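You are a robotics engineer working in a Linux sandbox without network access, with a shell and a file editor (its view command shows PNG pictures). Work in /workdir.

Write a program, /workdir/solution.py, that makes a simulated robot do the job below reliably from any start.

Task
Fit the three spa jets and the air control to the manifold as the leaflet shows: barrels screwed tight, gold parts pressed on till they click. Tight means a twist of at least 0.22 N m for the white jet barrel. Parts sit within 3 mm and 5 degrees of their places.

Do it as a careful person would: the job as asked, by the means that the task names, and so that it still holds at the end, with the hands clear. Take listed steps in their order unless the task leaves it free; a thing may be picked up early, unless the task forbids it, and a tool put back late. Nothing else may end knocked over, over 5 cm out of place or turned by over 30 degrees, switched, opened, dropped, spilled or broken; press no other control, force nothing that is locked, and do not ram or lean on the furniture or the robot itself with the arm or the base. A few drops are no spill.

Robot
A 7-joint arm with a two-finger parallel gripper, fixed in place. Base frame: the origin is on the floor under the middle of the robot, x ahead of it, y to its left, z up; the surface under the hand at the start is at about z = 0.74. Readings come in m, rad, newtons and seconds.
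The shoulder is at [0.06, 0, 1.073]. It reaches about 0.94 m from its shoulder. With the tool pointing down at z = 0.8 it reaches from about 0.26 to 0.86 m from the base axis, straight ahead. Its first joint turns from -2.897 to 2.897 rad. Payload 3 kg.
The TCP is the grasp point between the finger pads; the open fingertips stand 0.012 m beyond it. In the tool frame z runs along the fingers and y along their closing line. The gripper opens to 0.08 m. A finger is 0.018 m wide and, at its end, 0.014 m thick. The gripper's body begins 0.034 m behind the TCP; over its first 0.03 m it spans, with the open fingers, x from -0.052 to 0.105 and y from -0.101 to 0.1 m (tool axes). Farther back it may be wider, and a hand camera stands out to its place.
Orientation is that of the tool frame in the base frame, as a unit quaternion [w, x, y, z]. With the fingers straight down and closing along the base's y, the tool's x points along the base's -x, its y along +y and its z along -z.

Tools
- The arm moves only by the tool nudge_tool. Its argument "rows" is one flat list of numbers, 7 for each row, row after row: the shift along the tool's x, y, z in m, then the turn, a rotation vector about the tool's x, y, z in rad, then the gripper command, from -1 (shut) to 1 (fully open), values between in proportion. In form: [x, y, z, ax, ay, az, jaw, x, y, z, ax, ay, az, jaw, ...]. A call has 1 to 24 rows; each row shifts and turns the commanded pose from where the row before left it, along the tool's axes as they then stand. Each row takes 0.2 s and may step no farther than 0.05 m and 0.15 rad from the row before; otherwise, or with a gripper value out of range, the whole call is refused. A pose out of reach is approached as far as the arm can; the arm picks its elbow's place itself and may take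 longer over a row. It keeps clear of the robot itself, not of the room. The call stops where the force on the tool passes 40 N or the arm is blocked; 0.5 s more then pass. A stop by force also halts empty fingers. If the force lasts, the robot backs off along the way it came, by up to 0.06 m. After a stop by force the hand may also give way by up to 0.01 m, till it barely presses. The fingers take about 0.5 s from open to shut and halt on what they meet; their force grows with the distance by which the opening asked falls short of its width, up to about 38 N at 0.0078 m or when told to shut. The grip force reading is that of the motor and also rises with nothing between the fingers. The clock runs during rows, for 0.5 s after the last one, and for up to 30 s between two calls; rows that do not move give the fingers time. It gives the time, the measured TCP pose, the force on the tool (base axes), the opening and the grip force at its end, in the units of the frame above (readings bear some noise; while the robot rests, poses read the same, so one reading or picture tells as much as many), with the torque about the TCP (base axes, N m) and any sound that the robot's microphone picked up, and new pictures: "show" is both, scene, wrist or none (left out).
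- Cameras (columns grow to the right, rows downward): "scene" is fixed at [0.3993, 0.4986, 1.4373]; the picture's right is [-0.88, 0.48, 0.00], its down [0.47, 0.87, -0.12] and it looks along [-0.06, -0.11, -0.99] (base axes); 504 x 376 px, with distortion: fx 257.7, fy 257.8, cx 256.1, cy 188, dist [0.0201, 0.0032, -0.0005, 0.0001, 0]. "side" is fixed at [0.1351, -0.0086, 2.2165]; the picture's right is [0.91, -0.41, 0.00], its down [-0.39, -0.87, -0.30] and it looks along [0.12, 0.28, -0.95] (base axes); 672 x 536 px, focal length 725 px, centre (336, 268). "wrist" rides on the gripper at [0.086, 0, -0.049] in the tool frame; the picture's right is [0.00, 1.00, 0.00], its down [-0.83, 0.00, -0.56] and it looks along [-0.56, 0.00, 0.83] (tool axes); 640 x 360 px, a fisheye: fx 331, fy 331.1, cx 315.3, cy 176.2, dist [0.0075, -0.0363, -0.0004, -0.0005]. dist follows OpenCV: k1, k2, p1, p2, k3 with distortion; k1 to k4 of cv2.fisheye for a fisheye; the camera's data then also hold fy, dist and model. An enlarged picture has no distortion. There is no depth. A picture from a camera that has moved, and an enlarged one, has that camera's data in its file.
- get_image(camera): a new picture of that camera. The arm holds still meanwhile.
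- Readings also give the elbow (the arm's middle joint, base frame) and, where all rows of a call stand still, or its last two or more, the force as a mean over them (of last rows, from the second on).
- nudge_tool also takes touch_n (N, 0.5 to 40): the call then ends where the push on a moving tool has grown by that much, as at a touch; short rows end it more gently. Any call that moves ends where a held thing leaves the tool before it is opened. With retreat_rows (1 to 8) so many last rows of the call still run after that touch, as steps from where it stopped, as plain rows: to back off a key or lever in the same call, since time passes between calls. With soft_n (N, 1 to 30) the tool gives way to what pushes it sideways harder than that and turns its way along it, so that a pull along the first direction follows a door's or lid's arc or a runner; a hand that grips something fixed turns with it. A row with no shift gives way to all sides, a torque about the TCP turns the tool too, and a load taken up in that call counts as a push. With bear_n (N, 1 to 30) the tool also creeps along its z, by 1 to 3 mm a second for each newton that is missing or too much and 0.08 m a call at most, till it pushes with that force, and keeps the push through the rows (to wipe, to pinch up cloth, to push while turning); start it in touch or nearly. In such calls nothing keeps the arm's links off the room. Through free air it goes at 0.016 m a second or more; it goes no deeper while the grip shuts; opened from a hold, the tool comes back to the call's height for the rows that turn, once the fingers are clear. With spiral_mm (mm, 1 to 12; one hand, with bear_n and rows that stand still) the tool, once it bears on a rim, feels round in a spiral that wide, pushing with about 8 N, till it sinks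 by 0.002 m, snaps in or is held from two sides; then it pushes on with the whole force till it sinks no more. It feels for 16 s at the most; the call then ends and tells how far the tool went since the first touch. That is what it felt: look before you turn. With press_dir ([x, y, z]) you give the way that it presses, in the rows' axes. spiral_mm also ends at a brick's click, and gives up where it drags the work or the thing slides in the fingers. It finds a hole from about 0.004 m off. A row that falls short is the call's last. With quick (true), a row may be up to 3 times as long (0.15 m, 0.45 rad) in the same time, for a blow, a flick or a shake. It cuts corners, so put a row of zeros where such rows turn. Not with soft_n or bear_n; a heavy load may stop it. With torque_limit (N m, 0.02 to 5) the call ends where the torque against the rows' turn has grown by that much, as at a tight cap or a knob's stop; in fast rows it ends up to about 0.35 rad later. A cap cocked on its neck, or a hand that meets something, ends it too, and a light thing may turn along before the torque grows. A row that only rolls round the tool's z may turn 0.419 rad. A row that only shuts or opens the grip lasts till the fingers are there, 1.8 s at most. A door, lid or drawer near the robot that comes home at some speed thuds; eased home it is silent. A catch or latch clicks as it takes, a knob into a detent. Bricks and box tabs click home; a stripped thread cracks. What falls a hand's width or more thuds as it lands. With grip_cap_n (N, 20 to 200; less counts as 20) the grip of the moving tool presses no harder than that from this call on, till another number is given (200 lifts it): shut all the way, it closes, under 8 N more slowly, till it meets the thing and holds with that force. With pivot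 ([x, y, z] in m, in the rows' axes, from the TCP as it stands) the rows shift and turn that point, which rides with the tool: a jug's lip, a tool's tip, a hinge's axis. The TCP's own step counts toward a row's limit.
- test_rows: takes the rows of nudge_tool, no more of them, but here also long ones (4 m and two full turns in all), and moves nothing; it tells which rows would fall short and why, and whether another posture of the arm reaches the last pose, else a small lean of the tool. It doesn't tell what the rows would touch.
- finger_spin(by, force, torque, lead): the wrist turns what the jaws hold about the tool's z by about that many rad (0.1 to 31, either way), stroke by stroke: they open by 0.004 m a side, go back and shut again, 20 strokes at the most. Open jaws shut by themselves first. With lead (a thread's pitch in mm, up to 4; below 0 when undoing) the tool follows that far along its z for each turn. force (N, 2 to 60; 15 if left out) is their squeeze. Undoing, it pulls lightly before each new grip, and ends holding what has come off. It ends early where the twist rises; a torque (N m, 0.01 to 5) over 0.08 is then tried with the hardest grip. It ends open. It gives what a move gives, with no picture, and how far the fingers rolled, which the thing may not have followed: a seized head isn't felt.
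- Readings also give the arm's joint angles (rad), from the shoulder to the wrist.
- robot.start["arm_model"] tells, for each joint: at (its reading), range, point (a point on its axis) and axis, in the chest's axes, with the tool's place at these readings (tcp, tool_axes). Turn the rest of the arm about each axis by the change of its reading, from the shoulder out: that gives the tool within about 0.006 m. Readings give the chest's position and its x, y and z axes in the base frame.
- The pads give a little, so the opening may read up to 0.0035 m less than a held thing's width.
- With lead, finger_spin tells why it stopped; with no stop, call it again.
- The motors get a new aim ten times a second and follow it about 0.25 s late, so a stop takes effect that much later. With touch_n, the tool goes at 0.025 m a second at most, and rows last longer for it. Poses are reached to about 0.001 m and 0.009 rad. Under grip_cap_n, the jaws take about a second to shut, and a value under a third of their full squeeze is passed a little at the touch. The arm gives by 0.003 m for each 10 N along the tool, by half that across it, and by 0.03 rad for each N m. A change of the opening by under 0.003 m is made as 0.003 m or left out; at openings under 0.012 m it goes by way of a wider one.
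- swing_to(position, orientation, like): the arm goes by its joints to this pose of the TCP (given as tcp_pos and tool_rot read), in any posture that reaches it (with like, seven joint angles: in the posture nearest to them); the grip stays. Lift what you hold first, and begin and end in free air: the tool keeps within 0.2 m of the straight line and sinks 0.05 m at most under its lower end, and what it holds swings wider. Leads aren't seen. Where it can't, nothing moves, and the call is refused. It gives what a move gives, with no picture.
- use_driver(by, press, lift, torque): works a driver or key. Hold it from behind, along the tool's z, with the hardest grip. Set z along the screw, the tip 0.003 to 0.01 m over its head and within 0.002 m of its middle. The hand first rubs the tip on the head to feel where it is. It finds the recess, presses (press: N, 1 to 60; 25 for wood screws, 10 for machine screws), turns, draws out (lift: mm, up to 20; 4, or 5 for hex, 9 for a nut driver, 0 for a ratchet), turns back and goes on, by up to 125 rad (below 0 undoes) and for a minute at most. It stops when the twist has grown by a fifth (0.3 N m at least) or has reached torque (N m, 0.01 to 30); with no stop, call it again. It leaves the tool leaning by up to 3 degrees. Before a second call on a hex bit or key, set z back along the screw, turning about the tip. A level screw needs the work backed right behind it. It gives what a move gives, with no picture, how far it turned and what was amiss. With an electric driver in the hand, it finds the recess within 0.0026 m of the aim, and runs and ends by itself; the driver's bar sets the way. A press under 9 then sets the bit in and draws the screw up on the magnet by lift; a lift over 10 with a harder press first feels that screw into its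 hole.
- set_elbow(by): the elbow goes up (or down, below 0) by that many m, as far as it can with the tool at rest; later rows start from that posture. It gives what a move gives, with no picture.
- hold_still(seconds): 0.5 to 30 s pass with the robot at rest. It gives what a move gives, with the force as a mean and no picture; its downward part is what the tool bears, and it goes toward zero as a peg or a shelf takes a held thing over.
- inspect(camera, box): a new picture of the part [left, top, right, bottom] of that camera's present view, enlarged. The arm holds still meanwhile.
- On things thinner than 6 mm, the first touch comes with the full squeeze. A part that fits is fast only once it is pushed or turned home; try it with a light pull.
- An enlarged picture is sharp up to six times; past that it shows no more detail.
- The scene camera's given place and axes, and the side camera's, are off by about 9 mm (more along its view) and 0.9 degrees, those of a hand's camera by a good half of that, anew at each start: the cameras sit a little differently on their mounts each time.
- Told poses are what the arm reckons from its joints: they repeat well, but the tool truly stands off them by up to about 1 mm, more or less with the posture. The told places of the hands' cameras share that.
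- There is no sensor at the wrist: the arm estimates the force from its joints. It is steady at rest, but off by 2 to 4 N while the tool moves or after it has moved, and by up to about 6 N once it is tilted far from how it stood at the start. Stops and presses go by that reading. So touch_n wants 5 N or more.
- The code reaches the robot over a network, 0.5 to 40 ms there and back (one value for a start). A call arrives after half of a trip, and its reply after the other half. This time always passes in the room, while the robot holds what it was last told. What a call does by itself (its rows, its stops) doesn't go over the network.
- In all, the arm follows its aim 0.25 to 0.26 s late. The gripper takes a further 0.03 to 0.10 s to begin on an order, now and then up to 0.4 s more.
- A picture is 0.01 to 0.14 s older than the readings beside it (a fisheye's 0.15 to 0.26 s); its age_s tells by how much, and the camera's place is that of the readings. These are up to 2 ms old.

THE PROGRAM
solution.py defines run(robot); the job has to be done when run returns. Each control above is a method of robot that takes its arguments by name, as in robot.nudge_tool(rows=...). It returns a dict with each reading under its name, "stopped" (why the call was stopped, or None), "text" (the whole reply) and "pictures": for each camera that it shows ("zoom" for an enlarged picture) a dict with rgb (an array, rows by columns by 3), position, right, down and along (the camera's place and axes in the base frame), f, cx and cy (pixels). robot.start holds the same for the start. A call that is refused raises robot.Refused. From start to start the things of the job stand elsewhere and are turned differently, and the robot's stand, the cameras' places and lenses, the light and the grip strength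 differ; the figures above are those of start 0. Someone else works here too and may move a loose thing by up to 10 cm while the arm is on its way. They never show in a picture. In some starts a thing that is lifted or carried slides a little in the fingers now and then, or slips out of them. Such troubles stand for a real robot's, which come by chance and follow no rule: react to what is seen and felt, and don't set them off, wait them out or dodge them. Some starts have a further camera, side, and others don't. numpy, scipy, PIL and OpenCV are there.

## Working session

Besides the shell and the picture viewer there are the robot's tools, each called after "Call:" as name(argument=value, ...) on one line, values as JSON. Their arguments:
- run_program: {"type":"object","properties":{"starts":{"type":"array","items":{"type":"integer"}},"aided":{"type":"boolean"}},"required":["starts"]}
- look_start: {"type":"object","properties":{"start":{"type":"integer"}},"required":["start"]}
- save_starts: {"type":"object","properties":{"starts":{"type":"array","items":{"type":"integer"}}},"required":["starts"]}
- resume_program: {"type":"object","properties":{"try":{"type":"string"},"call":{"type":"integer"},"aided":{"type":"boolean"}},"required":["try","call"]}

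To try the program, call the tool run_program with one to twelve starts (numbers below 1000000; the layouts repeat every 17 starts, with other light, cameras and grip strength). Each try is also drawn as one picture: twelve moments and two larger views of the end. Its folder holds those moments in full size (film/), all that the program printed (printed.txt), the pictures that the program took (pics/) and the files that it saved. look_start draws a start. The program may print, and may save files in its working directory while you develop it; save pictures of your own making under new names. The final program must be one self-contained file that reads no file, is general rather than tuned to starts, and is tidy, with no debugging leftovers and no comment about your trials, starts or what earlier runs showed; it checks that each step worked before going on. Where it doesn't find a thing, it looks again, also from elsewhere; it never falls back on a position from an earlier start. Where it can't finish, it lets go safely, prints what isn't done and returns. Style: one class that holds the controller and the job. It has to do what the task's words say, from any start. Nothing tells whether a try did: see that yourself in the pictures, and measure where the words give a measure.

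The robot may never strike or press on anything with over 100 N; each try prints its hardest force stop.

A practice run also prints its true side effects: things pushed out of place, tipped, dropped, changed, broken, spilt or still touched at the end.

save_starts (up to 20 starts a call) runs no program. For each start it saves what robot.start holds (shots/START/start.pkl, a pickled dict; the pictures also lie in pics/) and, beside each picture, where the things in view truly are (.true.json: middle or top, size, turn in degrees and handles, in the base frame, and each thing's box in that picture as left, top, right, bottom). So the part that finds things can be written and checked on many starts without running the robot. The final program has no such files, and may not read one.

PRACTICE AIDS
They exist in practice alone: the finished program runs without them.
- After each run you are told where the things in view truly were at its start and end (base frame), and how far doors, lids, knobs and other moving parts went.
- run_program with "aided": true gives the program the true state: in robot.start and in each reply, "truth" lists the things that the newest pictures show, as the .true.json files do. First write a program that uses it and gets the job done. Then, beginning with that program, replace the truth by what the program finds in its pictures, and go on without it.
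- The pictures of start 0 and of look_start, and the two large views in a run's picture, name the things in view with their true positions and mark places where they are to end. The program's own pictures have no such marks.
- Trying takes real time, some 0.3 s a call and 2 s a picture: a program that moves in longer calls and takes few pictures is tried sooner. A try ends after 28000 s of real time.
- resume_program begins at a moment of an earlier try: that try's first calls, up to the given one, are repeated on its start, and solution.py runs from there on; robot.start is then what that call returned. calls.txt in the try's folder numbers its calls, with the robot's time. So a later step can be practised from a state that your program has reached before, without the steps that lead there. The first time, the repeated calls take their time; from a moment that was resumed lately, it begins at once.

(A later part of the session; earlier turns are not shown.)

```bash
        truth={(t['name'],tuple(t['centre'])) for l in log if l[0]!='move' for t in l[4]}
        yield d,j,pics,truth
E
cat > dev/t8.py <<'E'
from off import *
cal=pickle.load(open('/workdir/dev/cal.pkl','rb')); ims=[]
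for d,j,pics,truth in logs(sys.argv[1:]):
    t0=time.time(); j.mount,j.ports=cal[d]; j.table=j.ports[0,2]-PLATE_HEIGHT; r=j.ports[3]-j.ports[0]; j.heading=np.arctan2(r[1],r[0])
    j.learn_hues(pics[0]); ok=j.map_table(pics[:3])
    for p in pics[:3]: j.note_things(p)
    line=f"{d[-2:]} lab {j.labels_ahead(pics[0])} leaf {ok} strip {j.strip is not None} n={len(j.things)} {time.time()-t0:.1f}s"; used=set(); errs=[]
    for n,c in truth:
        k=[v for a,v in NAMES.items() if a in n][0]; ds=[np.linalg.norm((j.middle(t)-c)[:2]) for t in j.things]; i=np.argmin(ds); t=j.things[i]
        if ds[i]>0.02: line+=f' MISS {k}{c[:2]}'; continue
        used.add(i); errs.append(ds[i]*1e3)
        if t.shape.kind!=k or not t.sure or ds[i]>0.004: line+=f' [{k}->{t.shape.kind} {ds[i]*1e3:.0f}mm s{t.support:.2f}]'
    print(line,'med %.1f'%np.median(errs),'extra',[(t.shape.kind,round(float(t.support),2))+(() if t.shape.kind=='cap' and t.sure else tuple(t.foot.round(3).tolist())) for i,t in enumerate(j.things) if i not in used])
    for p in pics[:3]:
        im=p.rgb.astype('u1')[...,::-1].copy()
        for x,y,h,a,b,r,top in j.obstacles():
            an=(np.arange(24)+.5)*np.pi/12; P=np.array([x,y,top])+np.outer(np.sign(np.cos(an))*a+r*np.cos(an),j.level(h))+np.outer(np.sign(np.sin(an))*b+r*np.sin(an),j.level(h+np.pi/2))
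            cv2.polylines(im,[np.clip(j.project(p,P),-3000,3000).astype('i')],True,(255,0,255))
        cv2.polylines(im,[np.clip(j.project(p,np.c_[j.table_edge[:,0],np.full(len(j.table_edge),j.table)]),-3000,3000).astype('i')],True,(0,255,255))
        ims.append(im)
if len(ims)<=9: cv2.imwrite('/workdir/pics/m.png',np.vstack([np.hstack(ims[i:i+3]) for i in range(0,len(ims),3)]))
E
cd dev; python3 t8.py
```

```text
17 lab True leaf True strip True n=17 4.9s med 1.5 extra [('cap', 0.71)]
18 lab True leaf True strip True n=17 4.8s med 1.2 extra [('cap', 0.63)]
19 lab True leaf True strip True n=18 4.9s med 1.0 extra [('cap', 0.74), ('spout', 0.44, 0.485, 0.08, 0.741)]
20 lab True leaf True strip True n=18 4.8s [spout->spout 4mm s0.54] [spout->spout 4mm s0.65] [spool->spool 5mm s0.61] med 1.2 extra [('cap', 0.56), ('spout', 0.41, 0.544, 0.509, 0.74)]
21 lab True leaf True strip True n=17 5.4s [nozzle->nozzle 2mm s0.55] med 2.2 extra [('cap', 0.54, 0.662, 0.188, 0.739)]
22 lab True leaf True strip True n=17 5.5s [spout->spout 1mm s0.51] med 0.8 extra [('cap', 0.69)]
23 lab True leaf True strip True n=17 6.2s MISS nozzle(0.671, 0.6) med 2.0 extra [('cap', 0.59), ('spout', 0.51, 0.491, -0.323, 0.74)]
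24 lab True leaf True strip True n=18 6.9s med 0.9 extra [('cap', 0.6), ('spout', 0.5, 0.187, -0.307, 0.741)]
25 lab True leaf True strip True n=19 4.6s [nozzle->nozzle 2mm s0.44] med 0.8 extra [('cap', 0.71), ('spout', 0.43, 0.632, 0.112, 0.74), ('spout', 0.41, 0.629, 0.242, 0.74)]
26 lab True leaf True strip True n=18 4.6s [spool->spool 7mm s0.60] med 1.0 extra [('cap', 0.66), ('spout', 0.33, 0.602, 0.18, 0.741)]
27 lab True leaf True strip True n=17 4.5s [nozzle->nozzle 1mm s0.43] med 0.9 extra [('cap', 0.8)]
28 lab True leaf True strip True n=18 5.0s med 1.0 extra [('cap', 0.72), ('spout', 0.51, 0.48, -0.219, 0.74)]
29 lab True leaf True strip True n=18 5.3s [nozzle->nozzle 2mm s0.51] med 2.0 extra [('spout', 0.44, 0.414, 0.332, 0.74), ('cap', 0.65)]
30 lab True leaf True strip True n=17 5.7s [spool->spool 7mm s0.63] med 1.2 extra [('cap', 0.75)]
31 lab True leaf True strip True n=18 5.5s med 1.3 extra [('cap', 0.65), ('spout', 0.55, 0.376, 0.173, 0.741)]
32 lab True leaf True strip True n=18 4.7s [nozzle->nozzle 4mm s0.44] med 1.3 extra [('cap', 0.6), ('spout', 0.5, 0.577, 0.355, 0.74)]
33 lab True leaf True strip True n=18 4.6s [spool->spool 8mm s0.66] [spout->spout 2mm s0.53] [nozzle->nozzle 7mm s0.61] med 1.1 extra [('cap', 0.77), ('spout', 0.38, 0.553, 0.289, 0.74)]
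```

```bash
cd /workdir; ls; ls dev runs; wc dev/sol.py; cat dev/sol.py | head -420
```

```text
dev
pics
runs
shots
solution.py
start0
dev:
ba.npy
base.py
c1.py
cal.pkl
e1.py
e2.py
e3.py
e4.py
e5.py
e5lib.py
e6.py
mont.py
off.py
sol.py
st.pkl
t1.py
t2.py
t3.log
t3.py
t4.py
t5.py
t6.py
t7.py
t8.py
v1.py
vz.py

runs:
002_start0
003_start0
004_start0
005_start0
006_start11
007_start0
008_start0
009_start0
010_start0
011_start0
012_start17
012_start23
013_start17
013_start18
013_start19
013_start20
013_start21
013_start22
013_start23
013_start24
013_start25
014_start26
014_start27
014_start28
014_start29
014_start30
014_start31
014_start32
014_start33
  846  5535 47035 dev/sol.py
"""Fits three spa jets and the air control to the manifold, guided by the wrist camera.

A pose is the array [x, y, z, yaw, pitch] of the TCP. At pitch 0 the fingers point down and the
wrist camera looks toward the yaw; a positive pitch raises the camera's side of the hand.
"""
from itertools import product
from types import SimpleNamespace as Record

import cv2
import numpy as np
from scipy.optimize import least_squares
from scipy.spatial.transform import Rotation

MM = 0.001
UP = np.array([0.0, 0.0, 1.0])

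# Half sections in mm, as (radius, height over the foot, 1 where the edge shows as a crease).
SECTIONS = {
    "port": [(10.5, 0, 0), (15.05, 0, 1), (15.05, 18.6, 0), (14.1, 20.1, 1), (11.5, 20.1, 1),
             (10.5, 19.1, 1)],
    "gasket": [(15.5, 0, 0), (23, 0, 0), (23, 4, 1), (15.5, 4, 1)],
    "nozzle": [(4, 0, 1), (9.3, 0, 1), (10, 0.7, 0), (10, 11.7, 0), (13.5, 11.7, 0),
               (13.5, 14.7, 1), (7.5, 16.2, 0), (7.25, 28.8, 1), (4, 28.8, 1)],
    "barrel": [(15.5, 0, 1), (22.5, 0, 1), (22.5, 33.5, 0), (22.1, 35.4, 1), (19.1, 35.4, 0),
               (19.1, 44.6, 0), (18.1, 45.7, 1), (11.5, 45.7, 0), (10.5, 44.6, 1),
               (10.5, 33.7, 0), (15.5, 33.7, 0)],
    "spout": [(5.45, 0, 1), (8.8, 0, 1), (10, 1.2, 0), (10, 7, 0), (13.1, 8.1, 0), (14, 14.6, 0),
              (12.6, 19, 0), (7.5, 25.1, 0), (7.5, 33.1, 1), (5.45, 33.1, 1)],
    "ring": [(20.5, 0, 1), (28.6, 0, 1), (28.6, 13, 0), (26.1, 21.6, 1), (13.2, 25.4, 1),
             (13.3, 22.2, 0), (19.5, 10, 0)],
    "spool": [(0, 0, 0), (9.3, 0, 1), (10, 0.8, 0), (10, 15.5, 0), (14, 15.5, 0), (14, 27.2, 1),
              (4, 27.2, 0), (4, 39, 0), (3, 40, 1), (0, 40, 0)],
    "cap": [(4.5, 0, 1), (18, 0, 1), (20.1, 2.5, 0), (20.1, 14.5, 0), (17.1, 22, 1), (0, 23, 0),
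            (0, 13, 0), (4.5, 13, 0)],
}
# Per part: its colour, then in mm: the width gripped, the TCP's height over the foot in that
# grip, the height of the widest place, and the foot's height over the plate when it is home.
PARTS = {
    "gasket": ("black", 46, 9, 2, 0),
    "nozzle": ("blue", 15, 29.5, 13, 8.2),
    "barrel": ("pale", 45, 28, 22, 4),
    "spout": ("pale", 15, 37.5, 14.6, 42),
    "ring": ("gold", 57, 14.5, 7, 40),
    "spool": ("red", 28, 28, 21, 4.6),
    "cap": ("gold", 40, 15, 8, 32),
}
JETS, AIR = (1, 2, 3), 0
STEPS = [(kind, port) for kind in ("gasket", "nozzle", "barrel", "spout", "ring") for port in JETS]
STEPS += [("spool", AIR), ("cap", AIR)]

TABLE_GUESS = 0.74
PLATE_HEIGHT, PLATE_HALF, PORT_PITCH = 0.062, (0.168, 0.046), 0.082
PEG_HEIGHT, PEG_PITCH = 0.018, 0.08
LEAFLET_HALF, LEAFLET_DEPTH, LEAFLET_HEIGHT, LEAFLET_LEAN = 0.213, 0.195, 0.29, 0.577
THREAD_PITCH, THREAD_TRAVEL, TIGHT = 2.0, 0.006, 0.32

# The hand in tool axes, as boxes (x0, x1, y0, y1, z0, z1) in mm; a finger's y is from its pad.
FINGER = [(-9, 9, 0, 14, -2, 12), (-10, 10, 0, 20, -12, -2), (-11, 11, 0, 26, -34, -12)]
BODY = [(-21, 21, -101, 101, -45, -34), (-30, 30, -101, 101, -100, -45),
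        (-52, -30, -32, 32, -81, -45), (30, 73, -14, 14, -83, -58), (73, 108, -14, 14, -83, -50),
        (-48, 48, -48, 48, -230, -100)]
SHOULDER = np.array([0.06, 0.0, 1.073])
ARM_SPAN = 0.712
YAW_RANGE = (-1.6, 3.25)
VIEW_LIMIT = 0.3


class Setback(Exception):
    """An attempt went wrong in a way that a new attempt may mend."""


class Unfinished(Exception):
    """The job can't go on."""


class SpaJetFitter:
    """The controller and the job."""

    def __init__(self, robot):
        self.robot = robot
        self.heard = ""
        self.take_reading(robot.start)
        self.aim = self.pose[:3], self.rot
        self.opening = 0.08
        self.held = None
        wrist = robot.start["pictures"]["wrist"]
        axes = np.array([wrist["right"], wrist["down"], wrist["along"]]).T
        self.lens = Record(axes=self.rot.T @ axes, f=wrist["f"], size=wrist["rgb"].shape[1::-1],
                           centre=np.array([wrist["cx"], wrist["cy"]]))
        self.mount = np.r_[(wrist["position"] - self.pose[:3]) @ axes, 0, 0, 0]
        self.finger, self.body = self.box_points(FINGER), self.box_points(BODY)
        self.shapes = {kind: self.make_shape(kind) for kind in SECTIONS}
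        self.table = TABLE_GUESS
        self.ports = self.heading = self.leaflet = self.strip = self.table_edge = None
        self.table_hue = self.white_hue = None
        self.things, self.fitted = [], []

    # ---------------------------------------------------------------- geometry

    @staticmethod
    def unit(vector):
        return vector / (np.linalg.norm(vector, axis=-1, keepdims=True) + 1e-12)

    @staticmethod
    def level(angle):
        """The horizontal unit vector at this heading."""
        return np.array([np.cos(angle), np.sin(angle), 0.0])

    @staticmethod
    def orient(yaw, pitch):
        c, s, cp, sp = np.cos(yaw), np.sin(yaw), np.cos(pitch), np.sin(pitch)
        return np.array([[-c * cp, -s, -c * sp], [-s * cp, c, -s * sp], [sp, 0, -cp]])

    @staticmethod
    def azimuth(point):
        return np.arctan2(point[1], point[0] - SHOULDER[0])

    @staticmethod
    def box_points(boxes):
        """Points spread over the faces of these boxes."""
        clouds = []
        for box in boxes:
            low, high = np.array(box[::2]), np.array(box[1::2])
            step = 10 if high[2] > -60 else 24
            ticks = [np.linspace(a, b, int(np.ceil((b - a) / step)) + 1) for a, b in zip(low, high)]
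            cloud = np.array(list(product(*ticks)))
            clouds.append(cloud[((cloud == low) | (cloud == high)).any(1)])
        return np.vstack(clouds) * MM

    def frame(self, axis):
        """Three rows of a frame whose last row is this axis."""
        side = self.unit(np.cross(np.eye(3)[np.abs(axis).argmin()], axis))
        return np.array([side, np.cross(axis, side), axis])

    @staticmethod
    def raster(layers):
        """A map, in cells of 0.1 mm, of the inside of sections given as (kind, lift in m)."""
        solid = np.zeros((700, 400), np.uint8)
        for kind, lift in layers:
            section = np.array(SECTIONS[kind])[:, :2] + [0, 5 + lift / MM]
            cv2.fillPoly(solid, [np.round(section * 10).astype(np.int32)], 1)
        solid[[0, -1]] = 0
        return cv2.erode(solid, np.ones((5, 5), np.uint8))

    def make_shape(self, kind):
        section = np.array(SECTIONS[kind], float)
        shape = Record(kind=kind, section=section[:, :2] * MM, crease=section[:, 2] > 0,
                       solid=self.raster([(kind, 0)]))
        shape.radius, shape.height = shape.section.max(0)
        if kind in PARTS:
            shape.colour = PARTS[kind][0]
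            shape.width, shape.grip, shape.waist, shape.seat = np.array(PARTS[kind][1:]) * MM
        return shape

    @staticmethod
    def underside(shape, axis):
        """How far a part with this axis reaches below the middle of its foot."""
        radius, height = shape.section.T
        return np.max(radius * np.hypot(*axis[:2]) - height * axis[2])

    def rest_tilts(self, shape):
        """The tilts at which a part can lie still on a level surface."""
        both = np.vstack([shape.section, shape.section * [-1, 1]]).astype(np.float32)
        hull = cv2.convexHull(both)[:, 0]
        sides = np.roll(hull, -1, 0) - hull
        middle = np.array([0, 0.48 * shape.height])
        share = ((middle - hull) * sides).sum(1) / (sides ** 2).sum(1)
        tilts = np.abs(np.arctan2(sides[:, 1], sides[:, 0]))
        long = np.linalg.norm(sides, axis=1) > 3.5 * MM
        return np.unique(np.round(tilts[long & (np.abs(share - 0.5) < 1.0)], 3))

    def manifold_point(self, along, ahead=0.0, height=0.0):
        """A point by its way toward the jets' end, toward the labels' side and over the table."""
        middle = np.r_[self.ports.mean(0)[:2], self.table + height]
        return middle + along * self.level(self.heading) + ahead * self.level(self.heading + np.pi / 2)

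    # ---------------------------------------------------------------- clearance

    def stack_blocks(self):
        """The ports and what is fitted to them, as blocks.

        A block is a rounded upright box: (x, y, heading, half length, half width, rounding, top).
        """
        layers = [(self.shapes["port"], port, 0.0) for port in range(4)]
        layers += [(self.shapes[kind], port, self.shapes[kind].seat) for kind, port in self.fitted]
        return [(*self.ports[port, :2], 0, 0, 0, shape.radius, self.ports[port, 2] + seat + shape.height)
                for shape, port, seat in layers]

    def manifold_blocks(self):
        middle = (*self.ports.mean(0)[:2], self.heading)
        return [(*middle, *PLATE_HALF, 0, self.ports[0, 2]),
                (*middle, PLATE_HALF[0] + 0.03, 0.014, 0, self.table + 0.012)]

    def leaflet_blocks(self):
        """The leaning leaflet and its stand, as a flight of steps."""
        if self.leaflet is None:
            return []
        foot, heading = self.leaflet
        heights = np.linspace(0, LEAFLET_HEIGHT, 16)
        blocks = []
        for low, high in zip(heights, heights[1:]):
            front = low * LEAFLET_LEAN
            middle = foot + (front + LEAFLET_DEPTH) / 2 * self.level(heading - np.pi / 2)
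            blocks.append((*middle[:2], heading, LEAFLET_HALF, (LEAFLET_DEPTH - front) / 2, 0.006,
                           self.table + high))
        return blocks

    def obstacles(self, without=None):
        blocks = self.stack_blocks() + self.manifold_blocks() + self.leaflet_blocks()
        if self.strip is not None:
            middle, heading = self.strip
            blocks.append((*middle[:2], heading, 0.112, 0.032, 0, self.table + 0.008))
            for way in (-PEG_PITCH, 0, PEG_PITCH):
                peg = middle + way * self.level(heading)
                blocks.append((*peg[:2], 0, 0, 0, 0.019, self.table + PEG_HEIGHT + 0.005))
        for thing in self.things:
            if thing is not without:
                shape = thing.shape
                spread = shape.radius if thing.sure and thing.axis[2] > 0.99 else (
                    np.hypot(shape.radius, shape.height / 2) + (0 if thing.sure else 0.004))
                top = thing.foot[2] + self.underside(shape, -thing.axis)
                blocks.append((*self.middle(thing)[:2], 0, 0, 0, spread, top))
        return np.array(blocks)

    @staticmethod
    def middle(thing):
        return thing.foot + thing.axis * thing.shape.height / 2

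    @staticmethod
    def gaps(points, blocks):
        """The horizontal distance from each point to each block."""
        dx, dy = points[:, :1] - blocks[:, 0], points[:, 1:2] - blocks[:, 1]
        c, s = np.cos(blocks[:, 2]), np.sin(blocks[:, 2])
        return np.hypot(np.maximum(np.abs(dx * c + dy * s) - blocks[:, 3], 0),
                        np.maximum(np.abs(dy * c - dx * s) - blocks[:, 4], 0)) - blocks[:, 5]

    def wrist(self, pose):
        """Where the arm's wrist joint stands for this pose."""
        along = self.orient(*pose[3:])[:, 2]
        inward = -self.level(self.azimuth(pose))
        return pose[:3] - 0.207 * along + 0.088 * self.unit(inward - along * (inward @ along))

    def overreach(self, pose):
        return np.linalg.norm(self.wrist(pose) - SHOULDER) - ARM_SPAN

    def reachable(self, pose):
        return (self.overreach(pose) < 0 and np.hypot(*pose[:2]) > 0.29
                and YAW_RANGE[0] <= pose[3] - self.azimuth(pose) <= YAW_RANGE[1])

    def hand(self, pose, opening):
        """Points on the hand and wrist at this pose."""
        finger = self.finger + [0, opening / 2, 0]
        points = np.vstack([finger, finger * [1, -1, 1], self.body]) @ self.orient(*pose[3:]).T
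        ball = 0.068 * self.unit(np.array(list(product((-1.0, 0, 1), repeat=3))))
        return np.vstack([points + pose[:3], ball + self.wrist(pose)])

    def clearance(self, pose, opening, blocks):
        """The hand's least distance from the blocks; room overhead counts threefold."""
        points = self.hand(pose, opening)
        if points[:, 2].min() < self.table + 0.5 * MM:
            return -1.0
        blocks = blocks[self.gaps(pose[None], blocks)[0] < 0.26]
        points = points[points[:, 2] < blocks[:, 6].max(initial=0) + 0.02]
        over = 3 * (points[:, 2:] - blocks[:, 6])
        return np.maximum(self.gaps(points, blocks), over).min(initial=0.06)

    def safe_height(self, pose, blocks, margin=0.02):
        """The least TCP height at this place that keeps the hand and its load clear."""
        points = self.hand(pose, self.opening)
        if self.held is not None:
            rot, shape = self.orient(*pose[3:]), self.held.shape
            turn = np.linspace(0, 2 * np.pi, 16, endpoint=False)
            load = np.vstack([np.c_[r * np.cos(turn), r * np.sin(turn), np.full(16, z)]
                              for r, z in shape.section]) @ self.frame(rot @ self.held.axis)
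            points = np.vstack([points, load + pose[:3] + rot @ self.held.foot])
        blocks = blocks[self.gaps(pose[None], blocks)[0] < 0.26]
        tops = np.where(self.gaps(points, blocks) < margin, blocks[:, 6], 0).max(1, initial=self.table)
        return pose[2] + (tops - points[:, 2]).max() + margin

    # ---------------------------------------------------------------- motion

    def take_reading(self, reply):
        w, x, y, z = reply["tool_rot"]
        self.rot = Rotation.from_quat([x, y, z, w]).as_matrix()
        position = np.array(reply["tcp_pos"])
        self.pose = np.r_[position, self.wrap_yaw(np.arctan2(-self.rot[0, 1], self.rot[1, 1]), position),
                          np.arctan2(self.rot[2, 0], -self.rot[2, 2])]
        self.width = reply["grip_width"]
        self.heard += " ".join(line for line in reply["text"].splitlines() if line.startswith("heard"))
        return reply

    def wrap_yaw(self, yaw, position):
        """The same yaw, counted so that the last joint can turn there."""
        middle = self.azimuth(position) + np.mean(YAW_RANGE)
        return middle + (yaw - middle + np.pi) % (2 * np.pi) - np.pi

    def rows(self, legs, speed):
        """The rows that lead from the commanded pose along each leg, a pose or a chain of poses."""
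        rows, (position, rot) = [], self.aim
        last = np.r_[position, self.pose[3:]]
        for leg in legs:
            chain = np.vstack([last, leg])
            steps = np.diff(chain, axis=0)
            ticks = np.r_[0, np.cumsum(np.maximum(np.linalg.norm(steps[:, :3], axis=1) / (0.2 * speed),
                                                  np.linalg.norm(steps[:, 3:], axis=1) / 0.13) + 1e-9)]
            for tick in np.linspace(0, ticks[-1], int(ticks[-1]) + 2)[1:]:
                last = np.array([np.interp(tick, ticks, column) for column in chain.T])
                turned = self.orient(*last[3:])
                rows.append([*(last[:3] - position) @ rot,
                             *Rotation.from_matrix(rot.T @ turned).as_rotvec(), self.opening / 0.04 - 1])
                position, rot = last[:3], turned
        return rows

    def send(self, rows, **options):
        """Runs rows; tells why they were stopped, if they were."""
        for first in range(0, len(rows), 24):
            reply = self.take_reading(
                self.robot.nudge_tool(rows=np.ravel(rows[first:first + 24]).tolist(), **options))
            if reply["stopped"] or "short" in reply["text"]:
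                self.aim = self.pose[:3], self.rot
                stopped = reply["stopped"] or "a row fell short"
                if "left the tool" in stopped:
                    self.held = None
                    raise Setback("the part slipped out of the fingers")
                return stopped
        return None

    def still(self, count=1):
        return [[0, 0, 0, 0, 0, 0, self.opening / 0.04 - 1]] * count

    def move(self, *legs, speed=0.24, **options):
        """Follows the legs; tells whether the hand arrived."""
        stopped = self.send(self.rows(legs, speed) + self.still(0 if options else 2), **options)
        goal = np.atleast_2d(legs[-1])[-1]
        rot = self.orient(*goal[3:])
        miss, twist = self.pose[:3] - goal[:3], Rotation.from_matrix(self.rot @ rot.T).as_rotvec()
        arrived = not stopped and np.linalg.norm(miss) < 4 * MM and np.linalg.norm(twist) < 0.04
        self.aim = self.pose[:3], self.rot
        if arrived:
            self.aim = goal[:3] + 0.3 * miss, Rotation.from_rotvec(0.3 * twist).as_matrix() @ rot
        return arrived

    def set_opening(self, opening):
        self.opening = float(np.clip(opening, 0, 0.08))
        self.send(self.still())

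    @staticmethod
    def raised(pose, by):
        return pose + [0, 0, by, 0, 0]

    def route(self, goal):
        """The lowest short way to the goal, as legs: straight up, across, straight down."""
        blocks = self.obstacles()
        start, best = self.pose, None
        for detour in (0.0, 0.08, 0.16):
            length = np.linalg.norm((goal - start)[:2])
            count = int(max(length / 0.02, np.linalg.norm((goal - start)[3:]) / 0.12)) + 2
            share = np.linspace(0, 1, count)[:, None]
            way = start + share * (goal - start)
            way[:, :3] += detour * np.minimum(4 * np.minimum(share, 1 - share), 1) * self.level(
                self.heading + np.pi / 2)
            way[:, 2] = min(start[2], goal[2])
            for pose in way[1:-1]:
                pose[:3] -= 1.2 * max(self.overreach(pose), 0) * self.level(self.azimuth(pose))
            need = np.array([max(self.safe_height(pose, blocks), pose[2]) for pose in way])
            need[[0, -1]] = np.maximum(need[[0, -1]], [start[2], goal[2]])
            run = np.r_[0, np.cumsum(np.maximum(np.linalg.norm(np.diff(way[:, :2], axis=0), axis=1),
                                                0.15 * np.linalg.norm(np.diff(way[:, 3:], axis=0), axis=1)))]
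            way[:, 2] = (need - 1.2 * np.abs(run - run[:, None])).max(1)
            excess = way[:, 2].max() - max(start[2], goal[2])
            cost = run[-1] + 4 * excess + 10 * (np.hypot(*way[:, :2].T).min() < 0.285)
            if best is None or cost < best[0]:
                best = cost, way
            if excess < 0.05:
                break
        return best[1][0], best[1], goal

    def travel(self, goal):
        for _ in range(3):
            if self.move(*self.route(goal), speed=0.24 if self.held is None else 0.15):
                return
        raise Setback("the hand didn't get to its place")

    # ---------------------------------------------------------------- pictures

    def camera(self, picture, mount=None):
        """The place and axes of the camera that took the picture."""
        if picture.tcp is None:
            return picture.eye, picture.axes
        mount = self.mount if mount is None else mount
        return (picture.tcp + picture.axes @ mount[:3],
                picture.axes @ Rotation.from_rotvec(mount[3:]).as_matrix())

    def project(self, picture, points, mount=None):
        eye, axes = self.camera(picture, mount)
        rays = (points - eye) @ axes
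        return picture.centre + picture.f * rays[..., :2] / np.maximum(rays[..., 2:], 1e-3)

    def scale(self, picture, point):
        """Pixels per metre at this point."""
        eye, axes = self.camera(picture)
        return picture.f / ((point - eye) @ axes[:, 2])

    def in_view(self, picture, points, border=2):
        """Which points lie in the picture and clear of the fingers."""
        pixels = self.project(picture, points)
        inside = ((pixels > border) & (pixels < np.array(picture.rgb.shape[1::-1]) - border)).all(-1)
        return inside & ((picture.tcp is None) | (pixels[..., 1] < picture.centre[1] + VIEW_LIMIT * picture.f))

    @staticmethod
    def sample(image, pixels):
        pixels = pixels.astype(np.float32)
        return cv2.remap(image, pixels[..., 0], pixels[..., 1], cv2.INTER_LINEAR,
                         borderMode=cv2.BORDER_REPLICATE)

    @staticmethod
    def develop(shot, tcp=None):
        """A picture with its camera, its hues and its edge strengths by direction."""
        rgb = shot["rgb"].astype(np.float32)
        soft = cv2.GaussianBlur(np.sqrt(rgb + 8), (0, 0), 1.0)
```

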